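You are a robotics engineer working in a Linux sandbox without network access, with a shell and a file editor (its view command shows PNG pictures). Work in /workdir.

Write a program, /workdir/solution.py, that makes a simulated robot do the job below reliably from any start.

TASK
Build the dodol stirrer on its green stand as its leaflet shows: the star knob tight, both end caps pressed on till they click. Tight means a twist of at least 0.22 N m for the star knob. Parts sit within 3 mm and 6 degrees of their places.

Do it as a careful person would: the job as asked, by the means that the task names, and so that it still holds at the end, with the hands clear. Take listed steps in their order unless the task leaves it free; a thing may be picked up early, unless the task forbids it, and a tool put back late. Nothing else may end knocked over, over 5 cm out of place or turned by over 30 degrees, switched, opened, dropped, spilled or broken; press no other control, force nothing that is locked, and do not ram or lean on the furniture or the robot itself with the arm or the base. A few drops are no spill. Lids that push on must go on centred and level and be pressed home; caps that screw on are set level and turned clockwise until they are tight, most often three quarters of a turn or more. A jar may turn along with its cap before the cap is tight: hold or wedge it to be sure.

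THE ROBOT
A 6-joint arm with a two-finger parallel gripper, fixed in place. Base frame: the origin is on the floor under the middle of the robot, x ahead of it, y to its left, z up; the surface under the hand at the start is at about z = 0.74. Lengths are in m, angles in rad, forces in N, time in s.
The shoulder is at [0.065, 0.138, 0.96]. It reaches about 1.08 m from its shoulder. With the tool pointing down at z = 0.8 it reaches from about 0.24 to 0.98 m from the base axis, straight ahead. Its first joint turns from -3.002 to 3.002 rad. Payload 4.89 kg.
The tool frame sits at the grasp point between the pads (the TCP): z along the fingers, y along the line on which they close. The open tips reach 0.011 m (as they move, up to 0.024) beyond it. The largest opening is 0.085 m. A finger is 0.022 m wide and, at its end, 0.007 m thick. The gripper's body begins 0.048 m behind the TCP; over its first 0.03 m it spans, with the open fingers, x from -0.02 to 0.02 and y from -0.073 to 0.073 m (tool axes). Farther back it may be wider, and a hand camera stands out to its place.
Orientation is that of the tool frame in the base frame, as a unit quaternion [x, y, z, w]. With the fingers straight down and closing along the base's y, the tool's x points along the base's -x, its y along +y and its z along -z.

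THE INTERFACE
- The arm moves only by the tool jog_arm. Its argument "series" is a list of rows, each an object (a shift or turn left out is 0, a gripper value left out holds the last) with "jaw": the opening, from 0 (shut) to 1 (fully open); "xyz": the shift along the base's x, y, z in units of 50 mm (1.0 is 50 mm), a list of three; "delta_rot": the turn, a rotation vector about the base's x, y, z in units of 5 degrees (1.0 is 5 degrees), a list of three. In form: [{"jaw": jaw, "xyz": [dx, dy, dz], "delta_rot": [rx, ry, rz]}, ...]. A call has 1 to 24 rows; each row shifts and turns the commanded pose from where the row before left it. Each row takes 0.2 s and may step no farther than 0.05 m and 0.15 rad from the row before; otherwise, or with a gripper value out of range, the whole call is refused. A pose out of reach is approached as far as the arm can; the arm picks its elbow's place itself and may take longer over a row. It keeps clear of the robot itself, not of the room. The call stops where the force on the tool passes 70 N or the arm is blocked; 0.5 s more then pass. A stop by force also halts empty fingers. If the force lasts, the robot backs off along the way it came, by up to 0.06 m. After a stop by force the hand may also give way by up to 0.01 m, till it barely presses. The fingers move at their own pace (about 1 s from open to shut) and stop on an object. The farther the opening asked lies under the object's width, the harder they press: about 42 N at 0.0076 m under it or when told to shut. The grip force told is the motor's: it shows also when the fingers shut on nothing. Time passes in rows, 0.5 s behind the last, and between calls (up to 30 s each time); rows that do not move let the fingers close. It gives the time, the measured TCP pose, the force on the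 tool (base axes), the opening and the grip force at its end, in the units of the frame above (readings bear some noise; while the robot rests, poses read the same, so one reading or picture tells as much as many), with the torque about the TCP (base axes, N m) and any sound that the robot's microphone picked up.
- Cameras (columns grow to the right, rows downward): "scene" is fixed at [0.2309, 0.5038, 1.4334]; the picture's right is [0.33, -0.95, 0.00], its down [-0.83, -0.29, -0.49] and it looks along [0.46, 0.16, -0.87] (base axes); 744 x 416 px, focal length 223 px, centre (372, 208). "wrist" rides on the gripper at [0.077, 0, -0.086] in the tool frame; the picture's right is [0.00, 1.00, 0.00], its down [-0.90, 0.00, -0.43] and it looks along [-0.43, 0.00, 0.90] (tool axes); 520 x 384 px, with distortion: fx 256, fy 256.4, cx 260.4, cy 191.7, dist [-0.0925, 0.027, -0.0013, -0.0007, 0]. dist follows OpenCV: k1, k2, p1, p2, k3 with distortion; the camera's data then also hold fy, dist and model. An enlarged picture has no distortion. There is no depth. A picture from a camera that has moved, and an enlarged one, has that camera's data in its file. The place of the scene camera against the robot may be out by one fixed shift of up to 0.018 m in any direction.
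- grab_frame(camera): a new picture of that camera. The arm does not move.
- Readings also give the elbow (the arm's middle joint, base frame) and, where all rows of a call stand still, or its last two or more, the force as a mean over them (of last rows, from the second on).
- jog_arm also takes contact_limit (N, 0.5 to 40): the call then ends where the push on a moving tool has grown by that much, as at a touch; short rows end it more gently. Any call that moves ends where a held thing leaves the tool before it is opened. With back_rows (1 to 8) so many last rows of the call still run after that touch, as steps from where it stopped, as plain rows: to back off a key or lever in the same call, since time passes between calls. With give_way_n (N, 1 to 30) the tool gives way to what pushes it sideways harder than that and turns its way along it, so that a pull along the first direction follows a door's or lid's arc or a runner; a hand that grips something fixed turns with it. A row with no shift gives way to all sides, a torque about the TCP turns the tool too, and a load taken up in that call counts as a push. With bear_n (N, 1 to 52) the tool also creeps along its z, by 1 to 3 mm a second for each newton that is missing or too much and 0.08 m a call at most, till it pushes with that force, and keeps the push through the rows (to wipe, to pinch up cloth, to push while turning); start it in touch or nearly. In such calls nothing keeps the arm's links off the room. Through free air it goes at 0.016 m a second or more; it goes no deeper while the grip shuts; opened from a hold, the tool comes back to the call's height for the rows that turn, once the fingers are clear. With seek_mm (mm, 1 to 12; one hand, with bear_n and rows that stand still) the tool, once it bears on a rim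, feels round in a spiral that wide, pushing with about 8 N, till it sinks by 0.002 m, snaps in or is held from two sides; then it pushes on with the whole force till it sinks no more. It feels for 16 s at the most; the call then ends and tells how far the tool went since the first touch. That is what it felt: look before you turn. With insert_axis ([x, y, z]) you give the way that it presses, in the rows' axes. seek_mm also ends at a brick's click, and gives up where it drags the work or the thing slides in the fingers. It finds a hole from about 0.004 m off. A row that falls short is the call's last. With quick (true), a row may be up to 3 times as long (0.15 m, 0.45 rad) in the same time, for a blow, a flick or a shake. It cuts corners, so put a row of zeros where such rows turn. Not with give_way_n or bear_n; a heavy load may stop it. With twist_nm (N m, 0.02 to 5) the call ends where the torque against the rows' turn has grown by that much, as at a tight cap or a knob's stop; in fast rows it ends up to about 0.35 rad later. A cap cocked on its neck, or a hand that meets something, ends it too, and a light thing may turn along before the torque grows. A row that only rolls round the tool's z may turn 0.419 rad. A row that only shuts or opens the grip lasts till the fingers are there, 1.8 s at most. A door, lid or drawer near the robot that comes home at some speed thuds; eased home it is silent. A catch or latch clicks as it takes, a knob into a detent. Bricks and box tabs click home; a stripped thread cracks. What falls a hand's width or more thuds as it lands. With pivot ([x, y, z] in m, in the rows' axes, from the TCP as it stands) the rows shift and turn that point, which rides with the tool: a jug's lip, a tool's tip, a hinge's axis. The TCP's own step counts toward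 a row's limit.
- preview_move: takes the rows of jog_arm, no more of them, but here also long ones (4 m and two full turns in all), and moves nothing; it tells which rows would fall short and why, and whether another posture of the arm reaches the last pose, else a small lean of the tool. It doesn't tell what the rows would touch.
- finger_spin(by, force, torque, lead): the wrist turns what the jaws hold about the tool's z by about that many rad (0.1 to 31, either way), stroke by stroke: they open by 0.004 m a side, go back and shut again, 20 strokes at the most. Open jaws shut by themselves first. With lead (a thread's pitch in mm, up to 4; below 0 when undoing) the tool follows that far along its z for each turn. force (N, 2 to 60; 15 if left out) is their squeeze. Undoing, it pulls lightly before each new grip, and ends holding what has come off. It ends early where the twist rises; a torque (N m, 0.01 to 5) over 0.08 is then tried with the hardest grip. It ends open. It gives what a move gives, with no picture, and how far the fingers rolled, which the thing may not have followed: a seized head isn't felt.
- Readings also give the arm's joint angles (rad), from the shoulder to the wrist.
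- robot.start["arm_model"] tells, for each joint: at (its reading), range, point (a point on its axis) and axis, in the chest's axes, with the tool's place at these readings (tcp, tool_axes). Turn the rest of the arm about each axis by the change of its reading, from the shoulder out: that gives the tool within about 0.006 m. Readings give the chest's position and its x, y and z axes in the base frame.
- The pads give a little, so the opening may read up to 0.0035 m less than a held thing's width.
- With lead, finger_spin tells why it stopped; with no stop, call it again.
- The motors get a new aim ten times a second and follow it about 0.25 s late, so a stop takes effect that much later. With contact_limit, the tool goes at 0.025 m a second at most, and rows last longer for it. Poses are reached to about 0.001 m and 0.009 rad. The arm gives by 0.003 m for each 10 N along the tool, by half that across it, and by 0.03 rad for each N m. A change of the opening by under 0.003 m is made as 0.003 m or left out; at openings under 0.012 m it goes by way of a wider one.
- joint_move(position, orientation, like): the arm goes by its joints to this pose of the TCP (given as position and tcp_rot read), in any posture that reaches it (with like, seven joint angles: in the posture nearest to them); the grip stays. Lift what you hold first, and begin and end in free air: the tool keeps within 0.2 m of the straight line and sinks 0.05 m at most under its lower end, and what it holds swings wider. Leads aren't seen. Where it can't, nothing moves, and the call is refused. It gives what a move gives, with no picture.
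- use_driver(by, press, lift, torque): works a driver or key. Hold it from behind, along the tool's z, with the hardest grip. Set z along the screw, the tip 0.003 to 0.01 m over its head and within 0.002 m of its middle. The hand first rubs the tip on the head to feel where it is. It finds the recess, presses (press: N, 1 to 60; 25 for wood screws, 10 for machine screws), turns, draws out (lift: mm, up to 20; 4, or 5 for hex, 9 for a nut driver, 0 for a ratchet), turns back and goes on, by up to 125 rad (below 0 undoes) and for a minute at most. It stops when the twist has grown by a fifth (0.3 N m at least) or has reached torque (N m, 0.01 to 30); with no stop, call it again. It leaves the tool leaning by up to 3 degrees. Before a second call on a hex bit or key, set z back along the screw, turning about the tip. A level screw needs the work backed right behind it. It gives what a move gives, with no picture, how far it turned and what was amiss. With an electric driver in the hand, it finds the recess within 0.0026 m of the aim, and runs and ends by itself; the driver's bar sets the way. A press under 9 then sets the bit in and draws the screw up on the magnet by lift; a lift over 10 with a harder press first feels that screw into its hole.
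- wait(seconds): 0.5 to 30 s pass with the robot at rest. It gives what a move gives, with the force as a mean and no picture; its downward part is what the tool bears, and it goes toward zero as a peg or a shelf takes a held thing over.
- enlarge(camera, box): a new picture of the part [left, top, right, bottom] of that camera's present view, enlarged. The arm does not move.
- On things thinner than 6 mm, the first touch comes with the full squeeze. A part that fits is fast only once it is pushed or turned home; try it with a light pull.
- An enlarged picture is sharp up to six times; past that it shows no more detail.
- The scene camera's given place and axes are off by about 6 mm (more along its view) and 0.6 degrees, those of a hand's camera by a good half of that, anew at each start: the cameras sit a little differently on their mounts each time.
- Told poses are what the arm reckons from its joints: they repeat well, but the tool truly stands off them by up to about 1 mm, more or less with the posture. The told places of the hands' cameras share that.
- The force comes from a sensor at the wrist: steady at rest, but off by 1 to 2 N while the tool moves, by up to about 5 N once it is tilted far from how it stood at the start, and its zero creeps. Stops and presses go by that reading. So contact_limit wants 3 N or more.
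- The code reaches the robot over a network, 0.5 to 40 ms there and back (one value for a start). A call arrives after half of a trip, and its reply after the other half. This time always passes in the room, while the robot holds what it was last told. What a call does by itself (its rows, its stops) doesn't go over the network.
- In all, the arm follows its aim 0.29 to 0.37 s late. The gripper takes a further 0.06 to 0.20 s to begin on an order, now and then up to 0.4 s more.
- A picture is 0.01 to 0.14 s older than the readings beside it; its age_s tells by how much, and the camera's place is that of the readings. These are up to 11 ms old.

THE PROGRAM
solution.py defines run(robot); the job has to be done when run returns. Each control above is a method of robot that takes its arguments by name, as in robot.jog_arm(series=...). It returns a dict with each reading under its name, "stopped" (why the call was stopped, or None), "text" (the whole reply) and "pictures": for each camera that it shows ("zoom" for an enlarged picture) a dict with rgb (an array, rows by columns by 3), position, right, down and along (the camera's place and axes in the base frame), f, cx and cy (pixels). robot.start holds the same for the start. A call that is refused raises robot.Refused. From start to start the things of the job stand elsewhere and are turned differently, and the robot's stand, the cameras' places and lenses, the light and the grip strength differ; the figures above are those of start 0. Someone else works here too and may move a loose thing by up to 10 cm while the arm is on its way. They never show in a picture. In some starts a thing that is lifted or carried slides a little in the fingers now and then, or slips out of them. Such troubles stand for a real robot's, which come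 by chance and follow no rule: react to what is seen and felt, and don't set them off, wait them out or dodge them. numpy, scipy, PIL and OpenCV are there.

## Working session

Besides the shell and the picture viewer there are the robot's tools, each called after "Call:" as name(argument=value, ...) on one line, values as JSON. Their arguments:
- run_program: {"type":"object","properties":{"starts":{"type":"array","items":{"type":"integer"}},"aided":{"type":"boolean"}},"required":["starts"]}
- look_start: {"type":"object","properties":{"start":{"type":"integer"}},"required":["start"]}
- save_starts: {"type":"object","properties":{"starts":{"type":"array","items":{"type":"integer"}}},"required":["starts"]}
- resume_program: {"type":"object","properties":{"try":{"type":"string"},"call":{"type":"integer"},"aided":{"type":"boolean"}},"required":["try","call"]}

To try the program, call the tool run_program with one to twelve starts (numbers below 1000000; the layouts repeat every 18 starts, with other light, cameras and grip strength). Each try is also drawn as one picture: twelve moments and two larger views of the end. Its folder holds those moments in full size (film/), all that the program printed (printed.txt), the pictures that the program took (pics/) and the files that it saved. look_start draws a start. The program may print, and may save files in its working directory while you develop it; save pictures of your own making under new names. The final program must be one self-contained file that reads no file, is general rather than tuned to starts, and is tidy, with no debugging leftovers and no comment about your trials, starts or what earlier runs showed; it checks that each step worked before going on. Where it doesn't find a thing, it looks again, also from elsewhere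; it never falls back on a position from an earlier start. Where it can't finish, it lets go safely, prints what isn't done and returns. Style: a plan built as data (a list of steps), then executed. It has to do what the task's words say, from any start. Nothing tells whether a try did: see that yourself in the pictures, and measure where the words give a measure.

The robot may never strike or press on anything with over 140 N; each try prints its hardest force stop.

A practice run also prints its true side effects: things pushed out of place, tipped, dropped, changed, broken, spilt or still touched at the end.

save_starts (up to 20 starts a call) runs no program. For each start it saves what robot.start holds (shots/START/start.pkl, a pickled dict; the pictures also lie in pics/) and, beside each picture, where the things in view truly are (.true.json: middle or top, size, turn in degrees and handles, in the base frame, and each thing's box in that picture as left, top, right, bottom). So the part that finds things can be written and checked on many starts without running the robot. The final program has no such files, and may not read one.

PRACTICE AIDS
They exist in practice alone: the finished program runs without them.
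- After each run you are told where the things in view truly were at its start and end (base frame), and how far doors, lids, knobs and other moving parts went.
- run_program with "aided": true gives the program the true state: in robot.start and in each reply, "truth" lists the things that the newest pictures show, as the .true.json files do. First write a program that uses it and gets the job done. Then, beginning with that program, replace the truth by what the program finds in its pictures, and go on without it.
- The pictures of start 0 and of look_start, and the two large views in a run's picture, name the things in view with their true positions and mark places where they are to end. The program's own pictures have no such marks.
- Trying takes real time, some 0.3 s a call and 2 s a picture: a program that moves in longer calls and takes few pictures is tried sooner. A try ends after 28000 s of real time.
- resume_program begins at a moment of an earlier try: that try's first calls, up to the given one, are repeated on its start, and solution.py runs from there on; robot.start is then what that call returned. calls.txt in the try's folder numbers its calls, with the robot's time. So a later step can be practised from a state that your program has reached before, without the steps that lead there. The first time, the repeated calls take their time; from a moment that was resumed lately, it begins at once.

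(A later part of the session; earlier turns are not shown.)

```bash
cd /workdir/runs; cut -c1-200 011_start40/log.txt | head -150; echo; cut -c1-200 011_start41/log.txt | sed -n 13,30p
```

```text
  26 found parts board 0.63 <345.4 -19.9 0.0 h0.1 t0.0> level
  26 found pan 0.48 <-238.2 -66.8 0.3 h78.3 t0.0>
  26 found gear arm 0.73 <119.8 -241.7 1.7 h-171.6 t0.3>
  26 found large gear 0.57 <263.8 -327.4 -0.4 h120.6 t0.5>
  26 found small gear 0.57 <396.4 -83.0 10.0 h43.4 t0.0> level
  26 found brass bush 0.72 <158.7 -167.6 0.1 h48.0 t1.3>
  26 found yellow end cap 0.66 <519.0 -14.7 1.1 h40.1 t5.9>
  26 found blue end cap 0.72 <271.7 -135.5 8.3 h47.8 t2.9>
  26 found star knob 0.31 <-253.9 37.0 9.9 h171.7 t66.6>
  26 found paddle 0.82 <260.7 123.4 10.6 h-180.0 t3.1>
  26 found paddle 0.71 <88.1 -67.4 30.8 h62.7 t101.1>
  26 found paddle 0.65 <69.7 82.1 13.9 h-79.5 t85.3>
  26 found crank 0.58 <480.8 -130.2 7.8 h-32.8 t5.1>
  26 found paddle shaft 0.60 <441.4 120.5 10.0 h110.2 t0.0> level
  26 stock 1 missing [] mount [-0.02 -0.37 -0.16] [-0.94 -0.02 -4.01] walls 577.5 350.5
  26 pick paddle 3.82 w 50.0 slant 60.0 to <260.1 30.1 10.0 h0.1 t0.0> False
  63 observe paddle 0.85 0.96 1.30 #2
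  63    now <88.0 -67.5 30.7 h62.3 t101.3>
  64 observe paddle 0.85 0.94 1.67 #3
  64    now <87.9 -67.4 30.6 h62.3 t101.1>
  67 down None -0.11 [0.34 -0.07 -0.11] [-1.00 -1.20 2.70]
  69 shut 50.0 26.8 [-1.10 -1.40 2.80]
  71 hold paddle 0.81 [-0.30 -0.10 -0.42] [-0.21 0.44 0.28] 50.0 #4
  71      0.75 [-0.48 -0.03 -0.13] [-0.13 0.46 0.19]
  76 hold paddle 0.74 [0.51 0.04 4.09] [0.30 -4.88 -0.25] 50.0 #5
  76 parent parts board 0.68 [-0.51 0.29 -0.00] 0.24 #6
  77 hold paddle 0.74 [0.51 0.01 -0.60] [0.03 -0.69 0.03] 50.0 #7
  77      0.70 [0.07 -0.02 0.05] [-0.02 -0.21 0.03]
  77 parent parts board 0.82 [-0.18 -0.15 -0.00] -0.23 #8
  82 lower None [1.10 0.89 6.50] [1.10 0.20 4.20] [-0.41 0.44 0.12]
  86 observe paddle 0.80 0.97 1.13 #9
  86    now <259.7 33.2 8.0 h-179.4 t0.0> level
  86 pick paddle 3.75 w 50.0 slant 52.5 to <259.5 74.7 10.0 h0.1 t0.0> False
  92 observe paddle 0.79 0.87 1.71 #10
  92    now <69.6 82.0 13.7 h-80.3 t84.5>
  93 observe paddle 0.82 0.86 0.89 #11
  93    now <69.6 82.0 13.7 h-80.4 t84.5>
  96 down None 0.06 [0.55 0.20 0.07] [0.10 1.10 0.90]
  98 shut 50.0 26.7 [0.10 0.90 1.00]
 100 hold paddle 0.76 [0.42 -0.03 0.50] [0.53 -0.74 -0.19] 50.0 #12
 100      0.72 [0.63 -0.21 0.10] [0.21 -0.71 -0.23]
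 104 hold paddle 0.70 [-1.71 0.10 1.43] [0.01 1.61 -0.09] 50.0 #13
 104      0.65 [-0.22 0.05 0.06] [0.00 -0.03 -0.01]
 104 parent parts board 0.82 [-0.29 -0.61 -0.00] 0.23 #14
 105 hold paddle 0.65 [-1.79 -0.00 1.65] [0.24 2.22 0.25] 50.0 #15
 105 parent parts board 0.80 [-0.18 -0.21 -0.00] 0.09 #16
 108 lower stopped in row 7: the held thing left the tool; the commanded pose is now the measured one [0.63 0.27 33.0] [0.90 0.50 4.00] [-0.46 0.43 0.09]
 126 seek None [-0.40 0.77 18.3] [1.80 -4.80 12.0] 1391, 1.235] | joints allow a turn about the tool's z of: [3.142, -2.793] | the tool went since the first touch: [-0.0016, 0.0003, 0.0] | chest posit
 134 seek stopped in row 2: it sank and bears again, or is held from two sides; the commanded pose is now the measured one [-4.65 -3.92 9.95] [0.00 -0.20 3.70] ouch: [-0.0045, -0.005, -0.0082] | chest
 138 observe paddle 0.84 1.00 2.67 #17
 138    now <260.3 77.1 10.0 h-179.5 t1.7>
 138 pick pan 0.25 w 10.0 slant 0.00 to <-0.0 -0.0 10.0 h0.0 t0.0> True
 143 observe pan 0.76 0.77 1.77 #18
 143    now <-238.9 -66.8 -0.0 h78.4 t0.0> level
 144 observe pan 0.76 0.75 2.46 #19
 144    now <-239.1 -66.7 -0.0 h78.5 t0.0> level
 147 down None 0.60 [-0.38 0.24 0.60] [0.40 0.30 0.40]
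 148 shut 10.0 27.2 [1.00 0.30 0.90]
 150 hold pan 0.67 [-1.55 0.06 -0.57] [-0.03 0.08 -0.02] 10.0 #20
 150      0.60 [-1.23 0.07 -0.08] [0.07 -0.17 0.00]
 153 hold pan 0.77 [-0.33 0.02 -0.59] [-0.09 0.24 -0.03] 10.0 #21
 153      0.76 [-0.05 0.05 -0.05] [0.03 -0.03 -0.00]
 153 parent stand 0.00 [0.00 0.00 0.00] 0.00 #22
 154 hold pan 0.88 [-0.19 0.01 -0.17] [-0.06 0.28 -0.04] 10.0 #23
 154      0.75 [-0.00 0.02 -0.04] [0.00 -0.02 -0.00]
 154 parent stand 0.00 [0.00 0.00 0.00] 0.00 #24
 158 lower None [0.29 0.01 0.17] [-0.30 -0.30 0.50] [-0.10 -0.01 0.02]
 161 verify pan 0.78 [-0.03 -0.74 -0.34] [-0.02 -0.54 1.17] #25
 161 parent pan 0.72 [-0.26 -0.77 -0.00] 0.86 #26
 161 pick paddle shaft 0.90 w 12.0 slant 7.50 to <0.4 -0.7 14.5 h0.0 t0.0> True
 165 observe paddle shaft 0.66 1.00 2.36 #27
 165    now <441.5 121.1 8.0 h110.5 t0.0> level
 166 observe paddle shaft 0.64 1.00 2.78 #28
 166    now <441.0 120.4 8.0 h110.4 t0.0> level
 170 down None -0.66 [0.33 0.03 -0.66] [0.50 0.20 0.60]
 172 shut 12.0 27.0 [0.60 0.40 0.80]
 174 hold paddle shaft 0.58 [0.43 -0.08 -1.30] [-0.12 -0.22 -0.13] 12.0 #29
 174      0.50 [-0.33 -0.00 -0.12] [-0.07 0.07 -0.14]
 178 hold paddle shaft 0.56 [0.78 -0.15 2.38] [-0.02 0.38 -1.52] 12.0 #30
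 178 parent pan 0.74 [0.27 0.63 0.00] 0.64 #31
 179 hold paddle shaft 0.62 [1.35 0.10 1.10] [-0.05 -1.38 -0.04] 12.0 #32
 179      0.56 [0.05 -0.03 0.02] [-0.08 -0.08 -0.08]
 179 parent pan 0.69 [0.09 0.08 0.00] 0.20 #33
 183 lower stopped in row 12: the force on the tool changed by as much as was asked; the commanded pose now lies on the row's line, as far along as the tool got [-0.73 -0.70 5.17] [0.50 0.40 -1.50] [-
 201 seek None [0.23 1.71 4.47] [-2.50 -2.10 6.40] , 1.2511] | joints allow a turn about the tool's z of: [0.524, -5.411] | the tool went since the first touch: [0.0011, 0.0023, -0.0009] | chest posit
 218 seek None [-2.49 -1.36 3.39] [3.00 -2.60 4.90] , 0.241, 1.254] | joints allow a turn about the tool's z of: [0.524, -5.411] | the tool went since the first touch: [-0.0046, -0.0025, -0.001] | che
 221 verify paddle shaft 0.37 [0.77 -0.07 0.19] [0.32 -0.74 4.30] #34
 221 parent paddle shaft 0.30 [-0.76 -0.62 0.00] 1.77 #35
 221 pick paddle 0.79 w 16.0 slant 0.00 to <48.2 0.5 14.7 h1.8 t0.0> True
 224 observe paddle 0.82 0.96 2.29 #36
 224    now <261.0 74.7 8.0 h179.9 t0.0> level
 224 pick paddle 1.32 w 16.0 slant 0.00 to <48.2 0.5 14.7 h1.8 t0.0> True
 225 observe paddle 0.80 0.99 1.80 #37
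 225    now <260.4 76.4 10.2 h-179.8 t1.5>
 225 pick paddle 0.79 w 16.0 slant 0.00 to <48.2 0.5 14.7 h1.8 t0.0> True
 226 observe paddle 0.82 0.98 1.35 #38
 226    now <260.4 76.4 10.2 h-179.8 t1.5>
 227 observe paddle 0.81 0.98 1.46 #39
 227    now <260.3 76.4 10.2 h-179.7 t1.6>
 230 down None 0.13 [0.06 -0.18 0.13] [-0.20 0.20 0.50]
 231 shut 16.0 26.6 [-0.30 0.10 0.80]
 233 hold paddle 0.71 [0.35 0.21 0.40] [1.58 -0.65 0.06] 16.0 #40
 233      0.61 [0.50 -0.08 0.04] [0.48 -0.38 -0.11]
 236 hold paddle 0.80 [-0.29 0.24 0.62] [0.68 -0.63 0.11] 16.0 #41
 236      0.68 [-0.03 0.15 0.05] [0.33 -0.29 0.03]
 236 parent paddle shaft 0.35 [0.61 0.90 -0.00] 0.35 #42
 237 hold paddle 0.83 [-0.15 0.09 0.38] [0.45 -0.19 0.13] 16.0 #43
 237      0.76 [0.02 0.03 0.04] [0.24 -0.09 0.03]
 237 parent paddle shaft 0.45 [-0.38 -0.38 -0.00] 1.99 #44
 240 lower stopped in row 4: the force on the tool changed by as much as was asked; the commanded pose now lies on the row's line, as far along as the tool got [0.56 -0.23 49.4] [0.00 -0.20 1.10] [0.0
 257 seek None [2.91 0.83 48.7] [-2.00 1.60 7.30] , 1.2799] | joints allow a turn about the tool's z of: [1.571, -4.538] | the tool went since the first touch: [0.0027, 0.0009, -0.0006] | chest positi
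 274 seek None [5.37 -1.12 48.5] [0.60 2.00 6.30]  1.2801] | joints allow a turn about the tool's z of: [1.571, -4.538] | the tool went since the first touch: [0.0025, -0.0022, -0.0002] | chest positi
 277 verify paddle 0.29 [-0.35 7.87 -0.13] [3.22 -3.91 8.39] #45
 277 parent paddle 0.22 [-0.58 1.93 -0.00] 4.30 #46
 277 pick paddle 0.73 w 16.0 slant 0.00 to <-27.2 39.5 14.7 h124.1 t0.0> True
 280 observe paddle 0.77 0.94 1.81 #47
 280    now <259.3 122.5 12.3 h-179.7 t3.1>
 281 observe paddle 0.78 0.95 4.77 #48
 281    now <254.2 120.1 12.4 h-179.5 t4.6>
 281 TROUBLE paddle the paddle has moved
 283 gone star knob
 283 found star knob 0.52 <-64.2 -42.1 22.3 h-58.0 t89.7>
 283 stock 49 missing [] mount [-0.02 -0.37 -0.16] [-0.94 -0.02 -4.01] walls 577.5 350.5
 283 pick paddle 1.15 w 16.0 slant 0.00 to <-27.2 39.5 14.7 h124.1 t0.0> True
 312 observe paddle 0.76 0.95 6.14 #50
 312    now <261.5 28.3 8.0 h179.9 t0.0> level
 312 pick paddle 1.14 w 16.0 slant 0.00 to <-27.2 39.5 14.7 h124.1 t0.0> True
 313 observe paddle 0.75 0.98 1.79 #51
 313    now <261.2 28.5 8.0 h-179.9 t0.0> level
 314 observe paddle 0.81 0.96 1.69 #52
 314    now <261.3 28.7 8.0 h-179.9 t0.0> level
 317 down None 0.07 [0.10 -0.39 0.07] [-0.30 0.20 1.50]
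 318 shut 16.0 27.0 [-0.40 0.10 1.60]
 320 hold paddle 0.75 [0.28 -0.08 -1.24] [0.01 0.47 -0.12] 16.0 #53
 320      0.66 [0.22 -0.10 -0.10] [0.01 -0.40 -0.03]
 331 hold paddle 0.82 [-0.38 0.08 -0.82] [0.10 1.11 0.03] 16.0 #54
 331      0.76 [-0.67 0.04 -0.06] [0.03 0.62 -0.00]
 331 parent paddle shaft 0.27 [-0.45 0.96 0.00] 1.00 #55
 333 hold paddle 0.84 [0.40 0.05 -0.82] [0.09 0.42 0.01] 16.0 #56
 333      0.78 [0.01 0.05 -0.06] [0.04 0.15 0.00]
 333 parent paddle shaft 0.45 [-0.40 0.88 -0.00] 2.56 #57
 336 lower stopped in row 5: the force on the tool changed by as much as was asked; the commanded pose now lies on the row's line, as far along as the tool got [-0.39 1.14 48.6] [0.00 0.10 0.90] [-0.0
 353 seek None [-0.30 -0.51 46.8] [1.60 1.50 7.30]  1.245] | joints allow a turn about the tool's z of: [3.491, -2.443] | the tool went since the first touch: [-0.0002, -0.0025, -0.0015] | chest posit
 370 seek None [1.01 1.38 46.7] [-1.70 -0.70 8.60] 89, 1.241] | joints allow a turn about the tool's z of: [3.491, -2.443] | the tool went since the first touch: [0.002, 0.0022, -0.0002] | chest posit
 373 verify paddle 0.22 [-0.42 -2.93 -0.06] [1.35 0.29 -5.68] #58
 373 parent paddle 0.18 [-0.61 0.57 0.00] -1.96 #59
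 373 pick paddle 0.73 w 16.0 slant 0.00 to <-20.4 -44.3 14.7 h-112.3 t0.0> True
 378 observe paddle 0.80 0.95 1.73 #60
 378    now <256.3 121.6 11.1 h-179.6 t4.1>
 378 pick paddle 0.70 w 16.0 slant 0.00 to <-20.4 -44.3 14.7 h-112.3 t0.0> True

  26 found crank 0.71 <305.5 -108.1 8.4 h-134.8 t0.6>
  26 found paddle shaft 0.58 <460.9 70.8 9.8 h-172.2 t0.5>
  26 stock 1 missing [] mount [-0.25 -0.54 -0.16] [-1.24 2.15 3.84] walls 574.5 350.5
  26 pick star knob 0.17 w 35.6 slant 0.00 to <-189.0 7.0 0.0 h90.0 t0.0> False
  58 observe star knob 0.87 0.65 1.21 #2
  58    now <53.2 -22.6 10.0 h130.6 t0.0> level
  60 observe star knob 0.85 0.56 0.86 #3
  60    now <53.1 -22.6 10.0 h130.6 t0.0> level
  63 down None 0.43 [0.05 -0.22 0.43] [0.20 0.50 -0.30]
  64 shut 38.8 43.9 [0.00 0.10 0.40]
  68 TROUBLE pan a bad grip on the star knob
  70 gone paddle shaft
  70 found paddle shaft 0.67 <316.2 336.7 30.4 h129.4 t67.1>
  70 stock 4 missing [] mount [-0.25 -0.54 -0.16] [-1.24 2.15 3.84] walls 574.5 350.5
  70 pick star knob 0.16 w 35.6 slant 0.00 to <-189.0 7.0 0.0 h90.0 t0.0> False
 103 observe star knob 0.85 0.68 0.50 #5
 103    now <53.1 -22.7 10.0 h130.6 t0.0> level
 105 observe star knob 0.85 0.54 0.79 #6
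```

```bash
cd /workdir; wc -l dev/*.py; ls runs
```

```text
     9 dev/build.py
    16 dev/data.py
    74 dev/devlog.py
    22 dev/fake.py
    29 dev/m1.py
    22 dev/m2.py
    11 dev/m3.py
    18 dev/m4.py
    33 dev/m5.py
    20 dev/m6.py
     9 dev/m7.py
    63 dev/measure.py
    59 dev/mods.py
   221 dev/p1_geometry.py
   269 dev/p2_parts.py
   176 dev/p3_fit.py
   242 dev/p4_search.py
   133 dev/p5_room.py
   146 dev/p5b_find.py
   184 dev/p6_motion.py
   241 dev/p7_grips.py
   164 dev/p8_survey.py
   370 dev/p9_work.py
    15 dev/sheet.py
    22 dev/t1.py
    43 dev/t10.py
    14 dev/t11.py
    27 dev/t12.py
     7 dev/t13.py
    31 dev/t14.py
    23 dev/t2.py
    16 dev/t3.py
    22 dev/t4.py
    11 dev/t5.py
    16 dev/t6.py
    22 dev/t7.py
    29 dev/t8.py
     9 dev/t9.py
    10 dev/v1.py
    64 dev/xlib.py
  2912 total
002_start12
003_start12
004_start12
005_start12
006_start8
007_start18
007_start19
008_start18
008_start19
008_start20
009_start21
009_start22
009_start23
009_start24
009_start25
009_start26
009_start27
009_start28
009_start29
009_start30
009_start31
009_start32
010_start33
010_start34
010_start35
010_start36
010_start37
010_start38
011_start40
011_start41
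```

```bash
cd /workdir/dev; cat p1_geometry.py p2_parts.py
```

```text
"""Builds the dodol stirrer on its green stand, following the leaflet."""
import dataclasses
import functools
import itertools

import cv2
import numpy as np
from scipy.spatial import ConvexHull
from scipy.spatial.transform import Rotation

MM = 1e-3
DEG = np.pi / 180
EX, EY, EZ = np.eye(3)


# ---------------------------------------------------------------- rigid motions

def unit(v):
    v = np.asarray(v, float)
    return v / (np.linalg.norm(v, axis=-1, keepdims=True) + 1e-12)


def rot(vector):
    return Rotation.from_rotvec(np.array(vector, float)).as_matrix()


def rotvec(R):
    return Rotation.from_matrix(R[:3, :3]).as_rotvec()


def pose(R=None, p=(0, 0, 0)):
    T = np.eye(4)
    if R is not None:
        T[:3, :3] = R
    T[:3, 3] = p
    return T


def shift(x=0.0, y=0.0, z=0.0):
    return pose(None, (x, y, z))


def spin(angle, p=(0, 0, 0)):
    """A turn about z, placed at p."""
    c, s = np.cos(angle), np.sin(angle)
    return pose(np.array([[c, -s, 0], [s, c, 0], [0, 0, 1]]), p)


def inv(T):
    return pose(T[:3, :3].T, -T[:3, :3].T @ T[:3, 3])


def apply(T, points):
    return np.asarray(points) @ T[:3, :3].T + T[:3, 3]


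def moved(T, by):
    return pose(T[:3, :3], T[:3, 3] + by)


def turned(T, vector, about):
    """T turned by a rotation vector about a point."""
    R = rot(vector)
    return pose(R, about - R @ about) @ T


def between(A, B, s):
    turn = rotvec(B[:3, :3] @ A[:3, :3].T)
    return pose(rot(s * turn) @ A[:3, :3], (1 - s) * A[:3, 3] + s * B[:3, 3])


def heading(T):
    return np.arctan2(T[1, 0] - T[0, 1], T[0, 0] + T[1, 1])


def tilt(T):
    return np.arccos(np.clip(T[2, 2], -1, 1))


def wrap(angle, period=2 * np.pi):
    return (angle + period / 2) % period - period / 2


def angle_between(A, B):
    return np.linalg.norm(rotvec(B[:3, :3] @ A[:3, :3].T))


def swing(a, b):
    """The shortest rotation vector that takes direction a to direction b."""
    axis = np.cross(a, b)
    sine = np.linalg.norm(axis)
    return unit(axis if sine > 1e-7 else np.cross(a, np.eye(3)[np.argmin(np.abs(a))])) * np.arctan2(sine, np.dot(a, b))


def bearing(angle):
    return np.array([np.cos(angle), np.sin(angle), 0.0])


def sphere(count):
    """Directions spread evenly."""
    k = np.arange(count) + 0.5
    z = 1 - 2 * k / count
    return np.c_[np.sqrt(1 - z * z) * np.cos(2.39996 * k), np.sqrt(1 - z * z) * np.sin(2.39996 * k), z]


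# ---------------------------------------------------------------- solids (sizes in mm)

def circle(r, n=24):
    a = 2 * np.pi * np.arange(n) / n
    return r * np.c_[np.cos(a), np.sin(a)]


def rectangle(x, y):
    return np.array([[1, -1], [1, 1], [-1, 1], [-1, -1]]) * [x / 2, y / 2]


class Solid:
    """A skin through rings (outline, z), given from the underside round the outside to the top."""

    def __init__(self, rings, at=None, seen=True, crease=28 * DEG):
        grid = MM * np.array([np.c_[ring, np.full(len(ring), z)] for ring, z in rings])
        if at is not None:
            grid = apply(pose(at[:3, :3], at[:3, 3] * MM), grid)
        a, b = grid[:-1], np.roll(grid[:-1], -1, 1)
        d, c = grid[1:], np.roll(grid[1:], -1, 1)
        normal = unit(1e6 * np.cross(c - a, d - b))
        faces = np.concatenate([np.stack([a, b, c], 2), np.stack([a, c, d], 2)]).reshape(-1, 3, 3)
        area = np.linalg.norm(np.cross(faces[:, 1] - faces[:, 0], faces[:, 2] - faces[:, 0]), axis=1)
        self.faces = faces[area > 1e-12]
        edges = [np.stack([a, d, np.roll(normal, 1, 1), normal], 2).reshape(-1, 4, 3),
                 np.stack([a[1:], b[1:], normal[:-1], normal[1:]], 2).reshape(-1, 4, 3)]
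        if np.allclose(grid[0], grid[-1]):
            edges.append(np.stack([a[0], b[0], normal[-1], normal[0]], 1))
        edges = np.concatenate(edges)
        bend = np.einsum('ij,ij->i', edges[:, 2], edges[:, 3])
        keep = (bend < 0.99995) & (np.linalg.norm(edges[:, 1] - edges[:, 0], axis=1) > 1e-6) & seen
        self.edges, self.creased = edges[keep], bend[keep] < np.cos(crease)


def loft(rings, **options):
    """A closed solid through the rings."""
    first, last = rings[0], rings[-1]
    return Solid([(0 * first[0], first[1]), *rings, (0 * last[0], last[1])], **options)


def prism(outline, z0, z1, **options):
    return loft([(outline, z0), (outline, z1)], **options)


def lathe(profile, n=24, **options):
    return Solid([(circle(r, n), z) for r, z in profile], **options)


def tube(inner, outer, z0, z1, **options):
    return Solid([(inner, z0), (outer, z0), (outer, z1), (inner, z1), (inner, z0)], **options)


def block(x, y, z0, z1, radius=0.0, **options):
    """A box, with its edges rounded by the radius."""
    if not radius:
        return prism(rectangle(x, y), z0, z1, **options)
    corners = np.repeat(rectangle(x - 2 * radius, y - 2 * radius), 3, axis=0)
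    angles = np.repeat(np.arange(4) - 1, 3) * np.pi / 2 + np.tile(np.arange(3), 4) * np.pi / 4
    out = radius * np.c_[np.cos(angles), np.sin(angles)]
    cut = 0.293 * radius
    return loft([(corners + 0.02 * out, z0), (corners + 0.707 * out, z0 + cut), (corners + out, z0 + radius),
                 (corners + out, z1 - radius), (corners + 0.707 * out, z1 - cut), (corners + 0.02 * out, z1)],
                crease=40 * DEG, **options)


def rod(start, end, r, **options):
    way = np.subtract(end, start)
    at = pose(rot(swing(EZ, unit(way))), start)
    return lathe([(0, 0), (r, 0), (r, np.linalg.norm(way)), (0, np.linalg.norm(way))], 12, at=at,
                 crease=np.pi, **options)


def mouth(outline, z, at=None):
    """The rim of a hole in a face that looks up: an edge to be seen, with no body."""
    rim = Solid([(1.01 * outline, z), (outline, z), (outline, z - 0.01)], at=at)
    rim.faces = rim.faces[:0]
    flat = np.linalg.norm(rim.edges[:, 1] - rim.edges[:, 0], axis=1) > 2e-5
    rim.edges, rim.creased = rim.edges[flat], rim.creased[flat]
    rim.edges[:, 3] = rim.edges[:, 2]
    return rim


class Shape:
    """Solids joined to one body: faces that hide things, edges to be seen and points to keep clear of."""

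    def __init__(self, *solids, centred=False):
        self.faces = np.concatenate([s.faces for s in solids])
        self.edges = np.concatenate([s.edges for s in solids])
        self.creased = np.concatenate([s.creased for s in solids])
        self.corners = np.unique(self.faces.reshape(-1, 3).round(6), axis=0)
        low, high = self.corners.min(0), self.corners.max(0)
        self.middle = (low + high) / 2 * (EZ if centred else 1)
        self.radius = np.linalg.norm(self.corners - self.middle, axis=1).max()
        self._clouds = {}

    def scatter(self, count):
        """Points spread over the surface by area."""
        a, b, c = self.faces.transpose(1, 0, 2)
        area = np.cumsum(np.linalg.norm(np.cross(b - a, c - a), axis=1))
        k = np.searchsorted(area, (np.arange(count) + 0.5) / count * area[-1])
        shares = np.random.default_rng(0).dirichlet([1.5] * 3, count)
        return np.einsum('ij,ijk->ik', shares, self.faces[k])

    def cloud(self, spacing=2.5 * MM):
        """Points that cover the surface."""
        if spacing not in self._clouds:
            points = []
            for a, b, c in self.faces:
                n = int(max(np.linalg.norm(b - a), np.linalg.norm(c - a), np.linalg.norm(c - b)) / (0.7 * spacing)) + 1
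                i, j = np.triu_indices(n + 1)
                points.append(a + np.outer(i / n, b - a) + np.outer(1 - j / n, c - a))
            points = np.concatenate(points)
            points = points[np.argsort(-np.linalg.norm(points - self.middle, axis=1))]
            _, first = np.unique(np.floor(points / spacing).astype(int), axis=0, return_index=True)
            self._clouds[spacing] = points[first]
        return self._clouds[spacing]
from p1_geometry import *  # DEV


# ---------------------------------------------------------------- the things of the job (sizes in mm)
# Every frame has its origin on the underside, on the axis about which the thing is fitted, and z up.

TABLE_Z = 0.74
AXLE_X, STUD_X, DOWEL_X = 60.8, 142.0, 170.0
SLOT_X = 48.2
HOLDERS = [shift(-85 * MM, y * MM, 10 * MM) for y in (140, 95, 50)]


class Kind:
    """A type of thing: its shape, the colour of its painted solids and how often it repeats about z (0: round)."""

    def __init__(self, name, colour, fold, painted, bare=(), weight_at=None):
        self.name, self.colour, self.fold = name, colour, fold
        self.shape = Shape(*painted, *bare, centred=fold != 1)
        self.spots = Shape(*painted).scatter(160)
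        self.weight_at = np.array(weight_at) * MM if weight_at else self.shape.middle * EZ


def cogs(count, root, waist, tip, widths):
    flank = np.c_[[root, waist, tip], np.array(widths) / 2]
    tooth = np.r_[flank * [1, -1], flank[::-1]]
    return np.concatenate([tooth @ spin(2 * np.pi * k / count)[:2, :2].T for k in range(count)])


def star(r):
    return (r + 1.6 * np.cos(np.pi * np.arange(36) / 3))[:, None] * circle(1, 36)


def make_stand():
    bolts = [prism(circle(7.5, 6), 10, 15, at=shift(45 + x, y), seen=False) for x, y in rectangle(262, 172)]
    return Kind('stand', 'green', 1, [
        block(290, 200, 0, 10, 2.5, at=shift(45)),
        lathe([(92.1, 10), (92.1, 21.8), (83.7, 21.8), (80.7, 18.7), (80.7, 10)], 48),
        block(56, 44, 7, 104, 2.5, at=shift(154))], [
        lathe([(4, 104), (4, 129.3), (3, 130.5), (0, 130.5)], at=shift(STUD_X)),
        lathe([(3.8, 104), (3.8, 115.2), (2.4, 117.2), (0, 117.2)], at=shift(DOWEL_X)), *bolts])


def make_board():
    holders = [tube(rectangle(45, 8), rectangle(54.6, 17.6), 8, 58, at=shift(*H[:2, 3] / MM)) for H in HOLDERS]
    peg = lathe([(4.8, 8), (4.8, 32), (3, 34), (0, 34)], 12, at=shift(40, 95))
    return Kind('parts board', 'wood', 1, [block(250, 360, 0, 8)], [*holders, peg])


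def make_leaflet():
    lean = pose(rot([-29.5 * DEG, 0, 0]))
    return Kind('leaflet', 'white', 1, [block(424, 2, 0, 304, at=lean)], [block(424, 45, 0, 264, at=shift(0, 173))])


def make_pan():
    bends = [(-28, 99, 63), (-23.5, 131, 62), (23.5, 131, 62), (28, 99, 63)]
    handles = [rod(np.multiply(a, side), np.multiply(b, side), 3.5)
               for side in ([1, 1, 1], [1, -1, 1]) for a, b in zip(bends, bends[1:])]
    bowl = lathe([(0, 0), (78, 0), (79.8, 2), (79.8, 7), (104.1, 72), (101.1, 72), (76.1, 4.5), (0, 4.5)], 48, crease=50 * DEG)
    return Kind('pan', 'grey', 2, [bowl], [lathe([(5, 4.5), (5, 31.5), (2.8, 33.7), (0, 33.7)]), *handles])


def make_shaft():
    solids = [lathe([(5.3, 30), (5.3, 2), (7.3, 0), (11, 0), (11, 48.2), (6, 48.2), (6, 84.2), (15, 84.2), (15, 88.2),
                     (6, 88.2), (6, 114), (0, 114)], 16),
              loft([(rectangle(8.4, 8.4), 114), (rectangle(8.4, 8.4), 134.5), (rectangle(6.5, 6.5), 136.2)]),
              lathe([(2.9, 136.2), (2.9, 145), (1.9, 146), (0, 146)], 16)]
    for k in range(3):
        spoke, rim = spin(k * 120 * DEG), rectangle(54.3, 18.3)
        solids += [Solid([(rectangle(44, 7.5), 42.2), (rim, 42.2), (rim, 48.2), (rectangle(46.2, 10), 48.2),
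                          (rectangle(44, 7.5), 42.2)], at=spoke @ shift(SLOT_X)),
                   block(12, 12, 42.2, 48.2, at=spoke @ shift(15))]
    return Kind('paddle shaft', 'mirror', 3, solids, weight_at=(0, 0, 55))


def make_paddle():
    blade = loft([(rectangle(38, 2), 0), (rectangle(42, 6), 5), (rectangle(42, 6), 48)], crease=15 * DEG)
    return Kind('paddle', 'brown', 2, [blade, block(50, 16, 48, 64, 1.5)], weight_at=(0, 0, 41))


def make_arm():
    return Kind('gear arm', 'green', 1, [
        block(206, 44, 0, 13, at=shift(79)), lathe([(9.8, 13), (9.8, 24), (0, 24)], at=shift(AXLE_X))], [
        mouth(circle(11), 13), mouth(circle(4.15), 13, at=shift(STUD_X)), mouth(circle(4.15), 13, at=shift(DOWEL_X)),
        lathe([(4, 24), (4, 82), (2.9, 83), (2.9, 91), (1.9, 92), (0, 92)], 16, at=shift(AXLE_X))], weight_at=(78, 0, 9))


def make_knob():
    head = loft([(star(18.3), 14.5), (star(18.3), 24.2), (star(17.5), 26.2), (star(15.5), 27)], crease=50 * DEG)
    return Kind('star knob', 'black', 6, [lathe([(4.4, 12), (4.4, 0), (10, 0), (10, 14.5)]), head], weight_at=(0, 0, 17))


def make_bush():
    profile = [(6.3, 1.3), (7.5, 0), (9, 0), (10.5, 1.5), (10.5, 13), (16, 13), (16, 23), (6.3, 23), (6.3, 1.3)]
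    return Kind('brass bush', 'yellow', 0, [lathe(profile)], weight_at=(0, 0, 14.5))


def make_large_gear():
    return Kind('large gear', 'white', 4, [
        prism(cogs(28, 38.2, 42, 44.6, (4.8, 3.8, 1.5)), 0, 8.2), lathe([(38.4, 8.2), (38.4, 10), (0, 10)], 48),
        tube(rectangle(8.8, 8.8), rectangle(26.9, 26.9), 10, 22)], weight_at=(0, 0, 6))


def make_small_gear():
    return Kind('small gear', 'red', 4, [
        prism(cogs(12, 14.2, 18, 20.7, (3.85, 3.8, 1.45)), 1.5, 10), lathe([(5.5, 1.5), (5.5, 0), (14.2, 0), (14.2, 1.5)]),
        lathe([(12, 10), (12, 44.2), (0, 44.2)]), block(14.1, 14.1, 44.2, 58)], [mouth(circle(4.5), 58)], weight_at=(0, 0, 21))


def make_crank():
    grip = lathe([(7.4, 7.5), (9.2, 19), (10.4, 35.5), (9.1, 46.3), (6.8, 48), (0, 48)], 16, at=shift(54.2), crease=80 * DEG)
    return Kind('crank', 'brown', 1, [grip], [
        tube(rectangle(14.5, 14.5), rectangle(26.9, 26.9), 0, 13.6), block(52, 17.8, 0, 7.5, 1.5, at=shift(38))], weight_at=(27, 0, 9))


def make_cap(colour):
    profile = [(0, 10), (3, 10), (3, 1.2), (4.2, 0), (8.9, 0), (9, 13), (7.5, 16), (0, 16)]
    return Kind(colour + ' end cap', colour, 0, [lathe(profile, crease=35 * DEG)])


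STAND, BOARD, LEAFLET, PAN, SHAFT, PADDLE = make_stand(), make_board(), make_leaflet(), make_pan(), make_shaft(), make_paddle()
ARM, KNOB, BUSH, LARGE, SMALL, CRANK = make_arm(), make_knob(), make_bush(), make_large_gear(), make_small_gear(), make_crank()
YELLOW, BLUE = make_cap('yellow'), make_cap('blue')


# ---------------------------------------------------------------- the hand and the arm

FULL_OPENING = 85 * MM
CAMERA = pose(np.array([[0, 1, 0], [-0.9027, 0, -0.4303], [-0.4303, 0, 0.9027]]).T, (0.077, 0, -0.086))


def tip_reach(opening):
    """How far the fingertips stand beyond the TCP: they swing on links."""
    return np.sqrt((57.1 * MM) ** 2 - (opening / 2 - 5.1 * MM) ** 2) - 32 * MM


class Hand:
    """The gripper at one opening as boxes (pose, half sizes) in the tool frame."""
    _made = {}

    @classmethod
    def at(cls, opening):
        key = round(opening / MM)
        if key not in cls._made:
            cls._made[key] = cls(key)
        return cls._made[key]

    def __init__(self, opening):
        h, tip = opening / 2, tip_reach(opening * MM) / MM
        elbow = np.interp(opening, [0, 45, 85], [53, 59, 61]), np.interp(opening, [0, 45, 85], [-62, -75, -86])
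        knuckle, heel = (h + 7.6, tip - 45.5), (h + 25.5, tip - 50.5)
        pad = self._box((-11, 11), (h, h + 7), (tip - 37.5, tip))
        finger = [self._box((-8, 8), (h + 6, h + 13.5), (tip - 41, tip - 6)), self._link(knuckle, heel, 6.5, 15),
                  self._link(heel, elbow, 7, 15), self._link((12.7, -77.5), knuckle, 6, 19.5), self._link((30, -84), elbow, 7, 7)]
        body = [self._box((-18, 18), (-23, 23), (-70, -48)), self._box((-18, 18), (-41, 41), (-101, -66)),
                self._box((-56, -30), (-28, 28), (-120, -82)), self._box((36, 72), (-7, 7), (-126, -102)),
                (pose(CAMERA[:3, :3], (81, 0, -99)), np.full(3, 13.5))]
        body += [(spin(k * 45 * DEG, (0, 0, -160)), np.array([39, 17, 60])) for k in range(4)]
        mirror = spin(np.pi)
        self.pads = self._scaled([pad, (mirror @ pad[0], pad[1])])
        self.fingers = self._scaled(finger + [(mirror @ T, half) for T, half in finger])
        self.body = self._scaled(body)
        self.boxes = self.pads + self.fingers + self.body
        self.tip = tip * MM
        self._into = np.concatenate([inv(T)[:3] for T, _ in self.boxes], dtype=np.float32)
        self._halves = np.concatenate([half for _, half in self.boxes], dtype=np.float32)[:, None]
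        self.tip_points = self._skin(self.pads + [self.fingers[0], self.fingers[5]], 3.7 * MM, tip * MM - 24 * MM)
        self.back_points = np.r_[self._skin(self.pads + self.fingers, 9 * MM, -1, tip * MM - 22 * MM), self._skin(self.body, 14 * MM, -1)]
        self.extremes = np.r_[self._skin(self.pads, 20 * MM, tip * MM - MM), self._skin(self.fingers[2::5] + self.body[2:5], 1, -1)]
        self.faces = np.concatenate([apply(T, block(*2 * (half[:2] / MM + 0.7), -half[2] / MM - 0.7, half[2] / MM + 0.7).faces)
                                     for T, half in self.pads + self.fingers + self.body[:2]])

    @staticmethod
    def _box(*spans):
        return pose(None, np.mean(spans, 1)), np.ptp(spans, axis=1) / 2

    @staticmethod
    def _link(a, b, radius, half_width):
        way = np.subtract(b, a)
        turn = rot([np.arctan2(way[1], way[0]), 0, 0])
        return pose(turn, (0, *np.add(a, b) / 2)), np.array([half_width, np.hypot(*way) / 2 + 0.8 * radius, radius])

    @staticmethod
    def _scaled(boxes):
        return [(pose(T[:3, :3], T[:3, 3] * MM), half * MM) for T, half in boxes]

    @staticmethod
    def _skin(boxes, spacing, z_from, z_to=1.0):
        points = []
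        for T, half in boxes:
            grid = np.stack(np.meshgrid(*(np.linspace(-s, s, int(2 * s / spacing) + 2) for s in half)), -1).reshape(-1, 3)
            points.append(apply(T, grid[(np.abs(grid) > half - 1e-9).any(1)]))
        points = np.concatenate(points)
        return points[(points[:, 2] >= z_from) & (points[:, 2] <= z_to)]

    def touches(self, points, margin):
        """Whether one of the points, given in the tool frame, lies within a margin of the hand."""
        near = points[points[:, 2] < self.tip + margin].T.astype(np.float32)
        inside = np.abs(self._into[:, :3] @ near + self._into[:, 3:]) < self._halves + np.float32(margin)
        return (inside[0::3] & inside[1::3] & inside[2::3]).any()


class Arm:
    """Kinematics of the arm in its elbow-up posture; the lengths come from the robot's own model."""

    def __init__(self, start):
        model = start['arm_model']
        points, axes = np.array(model['point']), np.array(model['axis'])
        self.limits = np.delete(np.array(model['range']), 2, 0)
        self.base = points[0] + start['chest position']
        flat = lambda v: np.linalg.norm(v - (v @ axes[1]) * axes[1])
        self.upper, self.fore = flat(points[3] - points[1]), flat(points[4] - points[3])
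        self.side = (points[5] - points[0]) @ axes[1]
        self.wrist = -(points[6] - points[5]) @ axes[5]
        self.tool = (np.array(model['tcp']) - points[5]) @ axes[6]

    def joints(self, T, margin=0.06):
        """Joint angles for a tool pose, or None if it is out of easy reach."""
        axis = T[:3, 2]
        centre = T[:3, 3] - self.tool * axis - self.base
        radius = np.hypot(centre[0], centre[1])
        if radius < 0.22:
            return None
        q1 = np.arctan2(centre[1], centre[0]) - np.arcsin(self.side / radius)
        out, side = bearing(q1), bearing(q1 + np.pi / 2)
        if abs(axis @ side) > 0.94:
            return None
        link = unit(np.cross(axis, side))
        end = centre - self.wrist * link
        x, z = end @ out, end[2]
        cosine = (x * x + z * z - self.upper ** 2 - self.fore ** 2) / (2 * self.upper * self.fore)
        if not -0.85 < cosine < np.cos(0.1 + 2 * margin):
            return None
        q3 = np.arccos(cosine)
        q2 = np.arctan2(x, z) - np.arctan2(self.fore * np.sin(q3), self.upper + self.fore * cosine)
        q4 = q2 + q3 - np.arctan2(-link[2], link @ out)
        q = np.array([q1, q2, q3, q4, np.arccos(axis @ side), np.arctan2(np.cross(T[:3, 0], link) @ axis, -link @ T[:3, 0])])
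        within = (q > self.limits[:, 0] + margin).all() and (q < self.limits[:, 1] - margin).all()
        return q if within and q4 > -0.5 else None

    def chain(self, q):
        out, side = bearing(q[0]), bearing(q[0] + np.pi / 2)
        lean = lambda a: np.sin(a) * out + np.cos(a) * EZ
        elbow = self.base + self.upper * lean(q[1])
        end = elbow + self.fore * lean(q[1] + q[2])
        link = lean(q[1] + q[2] - q[3] + np.pi / 2)
        axis = np.cos(q[4]) * side - np.sin(q[4]) * np.cross(link, side)
        return side, elbow, end, link, axis

    def tool_pose(self, q):
        side, _, end, link, axis = self.chain(q)
        x = -np.cos(q[5]) * link - np.sin(q[5]) * np.cross(axis, link)
        return pose(np.array([x, np.cross(axis, x), axis]).T, end + self.side * side + self.wrist * link + self.tool * axis)

    def balls(self, q):
        """Centres and radii of balls that wrap the links."""
        side, elbow, end, link, axis = self.chain(q)
        corner = end + self.side * side
        centre = corner + self.wrist * link
        runs = [(self.base + 0.138 * side, elbow + 0.138 * side, 0.056, 6), (elbow + 0.14 * side, elbow + 0.01 * side, 0.062, 3),
                (elbow + 0.007 * side, end + 0.007 * side, 0.043, 9), (end - 0.018 * side, corner, 0.043, 4),
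                (corner - 0.015 * link, centre + 0.01 * link, 0.043, 4), (centre - 0.025 * axis, centre + 0.09 * axis, 0.043, 4)]
        return (np.concatenate([np.linspace(a, b, n) for a, b, _, n in runs]),
                np.concatenate([np.full(n, r) for _, _, r, n in runs]))

    def faces(self, q, opening):
        """Faces that stand for the arm and the hand where they hide things from a camera."""
        ball = lathe([(0, -1), (0.85, -0.7), (1.15, 0), (0.85, 0.7), (0, 1)], 6).faces / MM
        hand = [apply(self.tool_pose(q) @ T, block(*2 * half[:2] / MM, -half[2] / MM, half[2] / MM).faces) for T, half in Hand.at(opening).boxes]
        return np.concatenate(hand + [centre + radius * ball for centre, radius in zip(*self.balls(q))])
```

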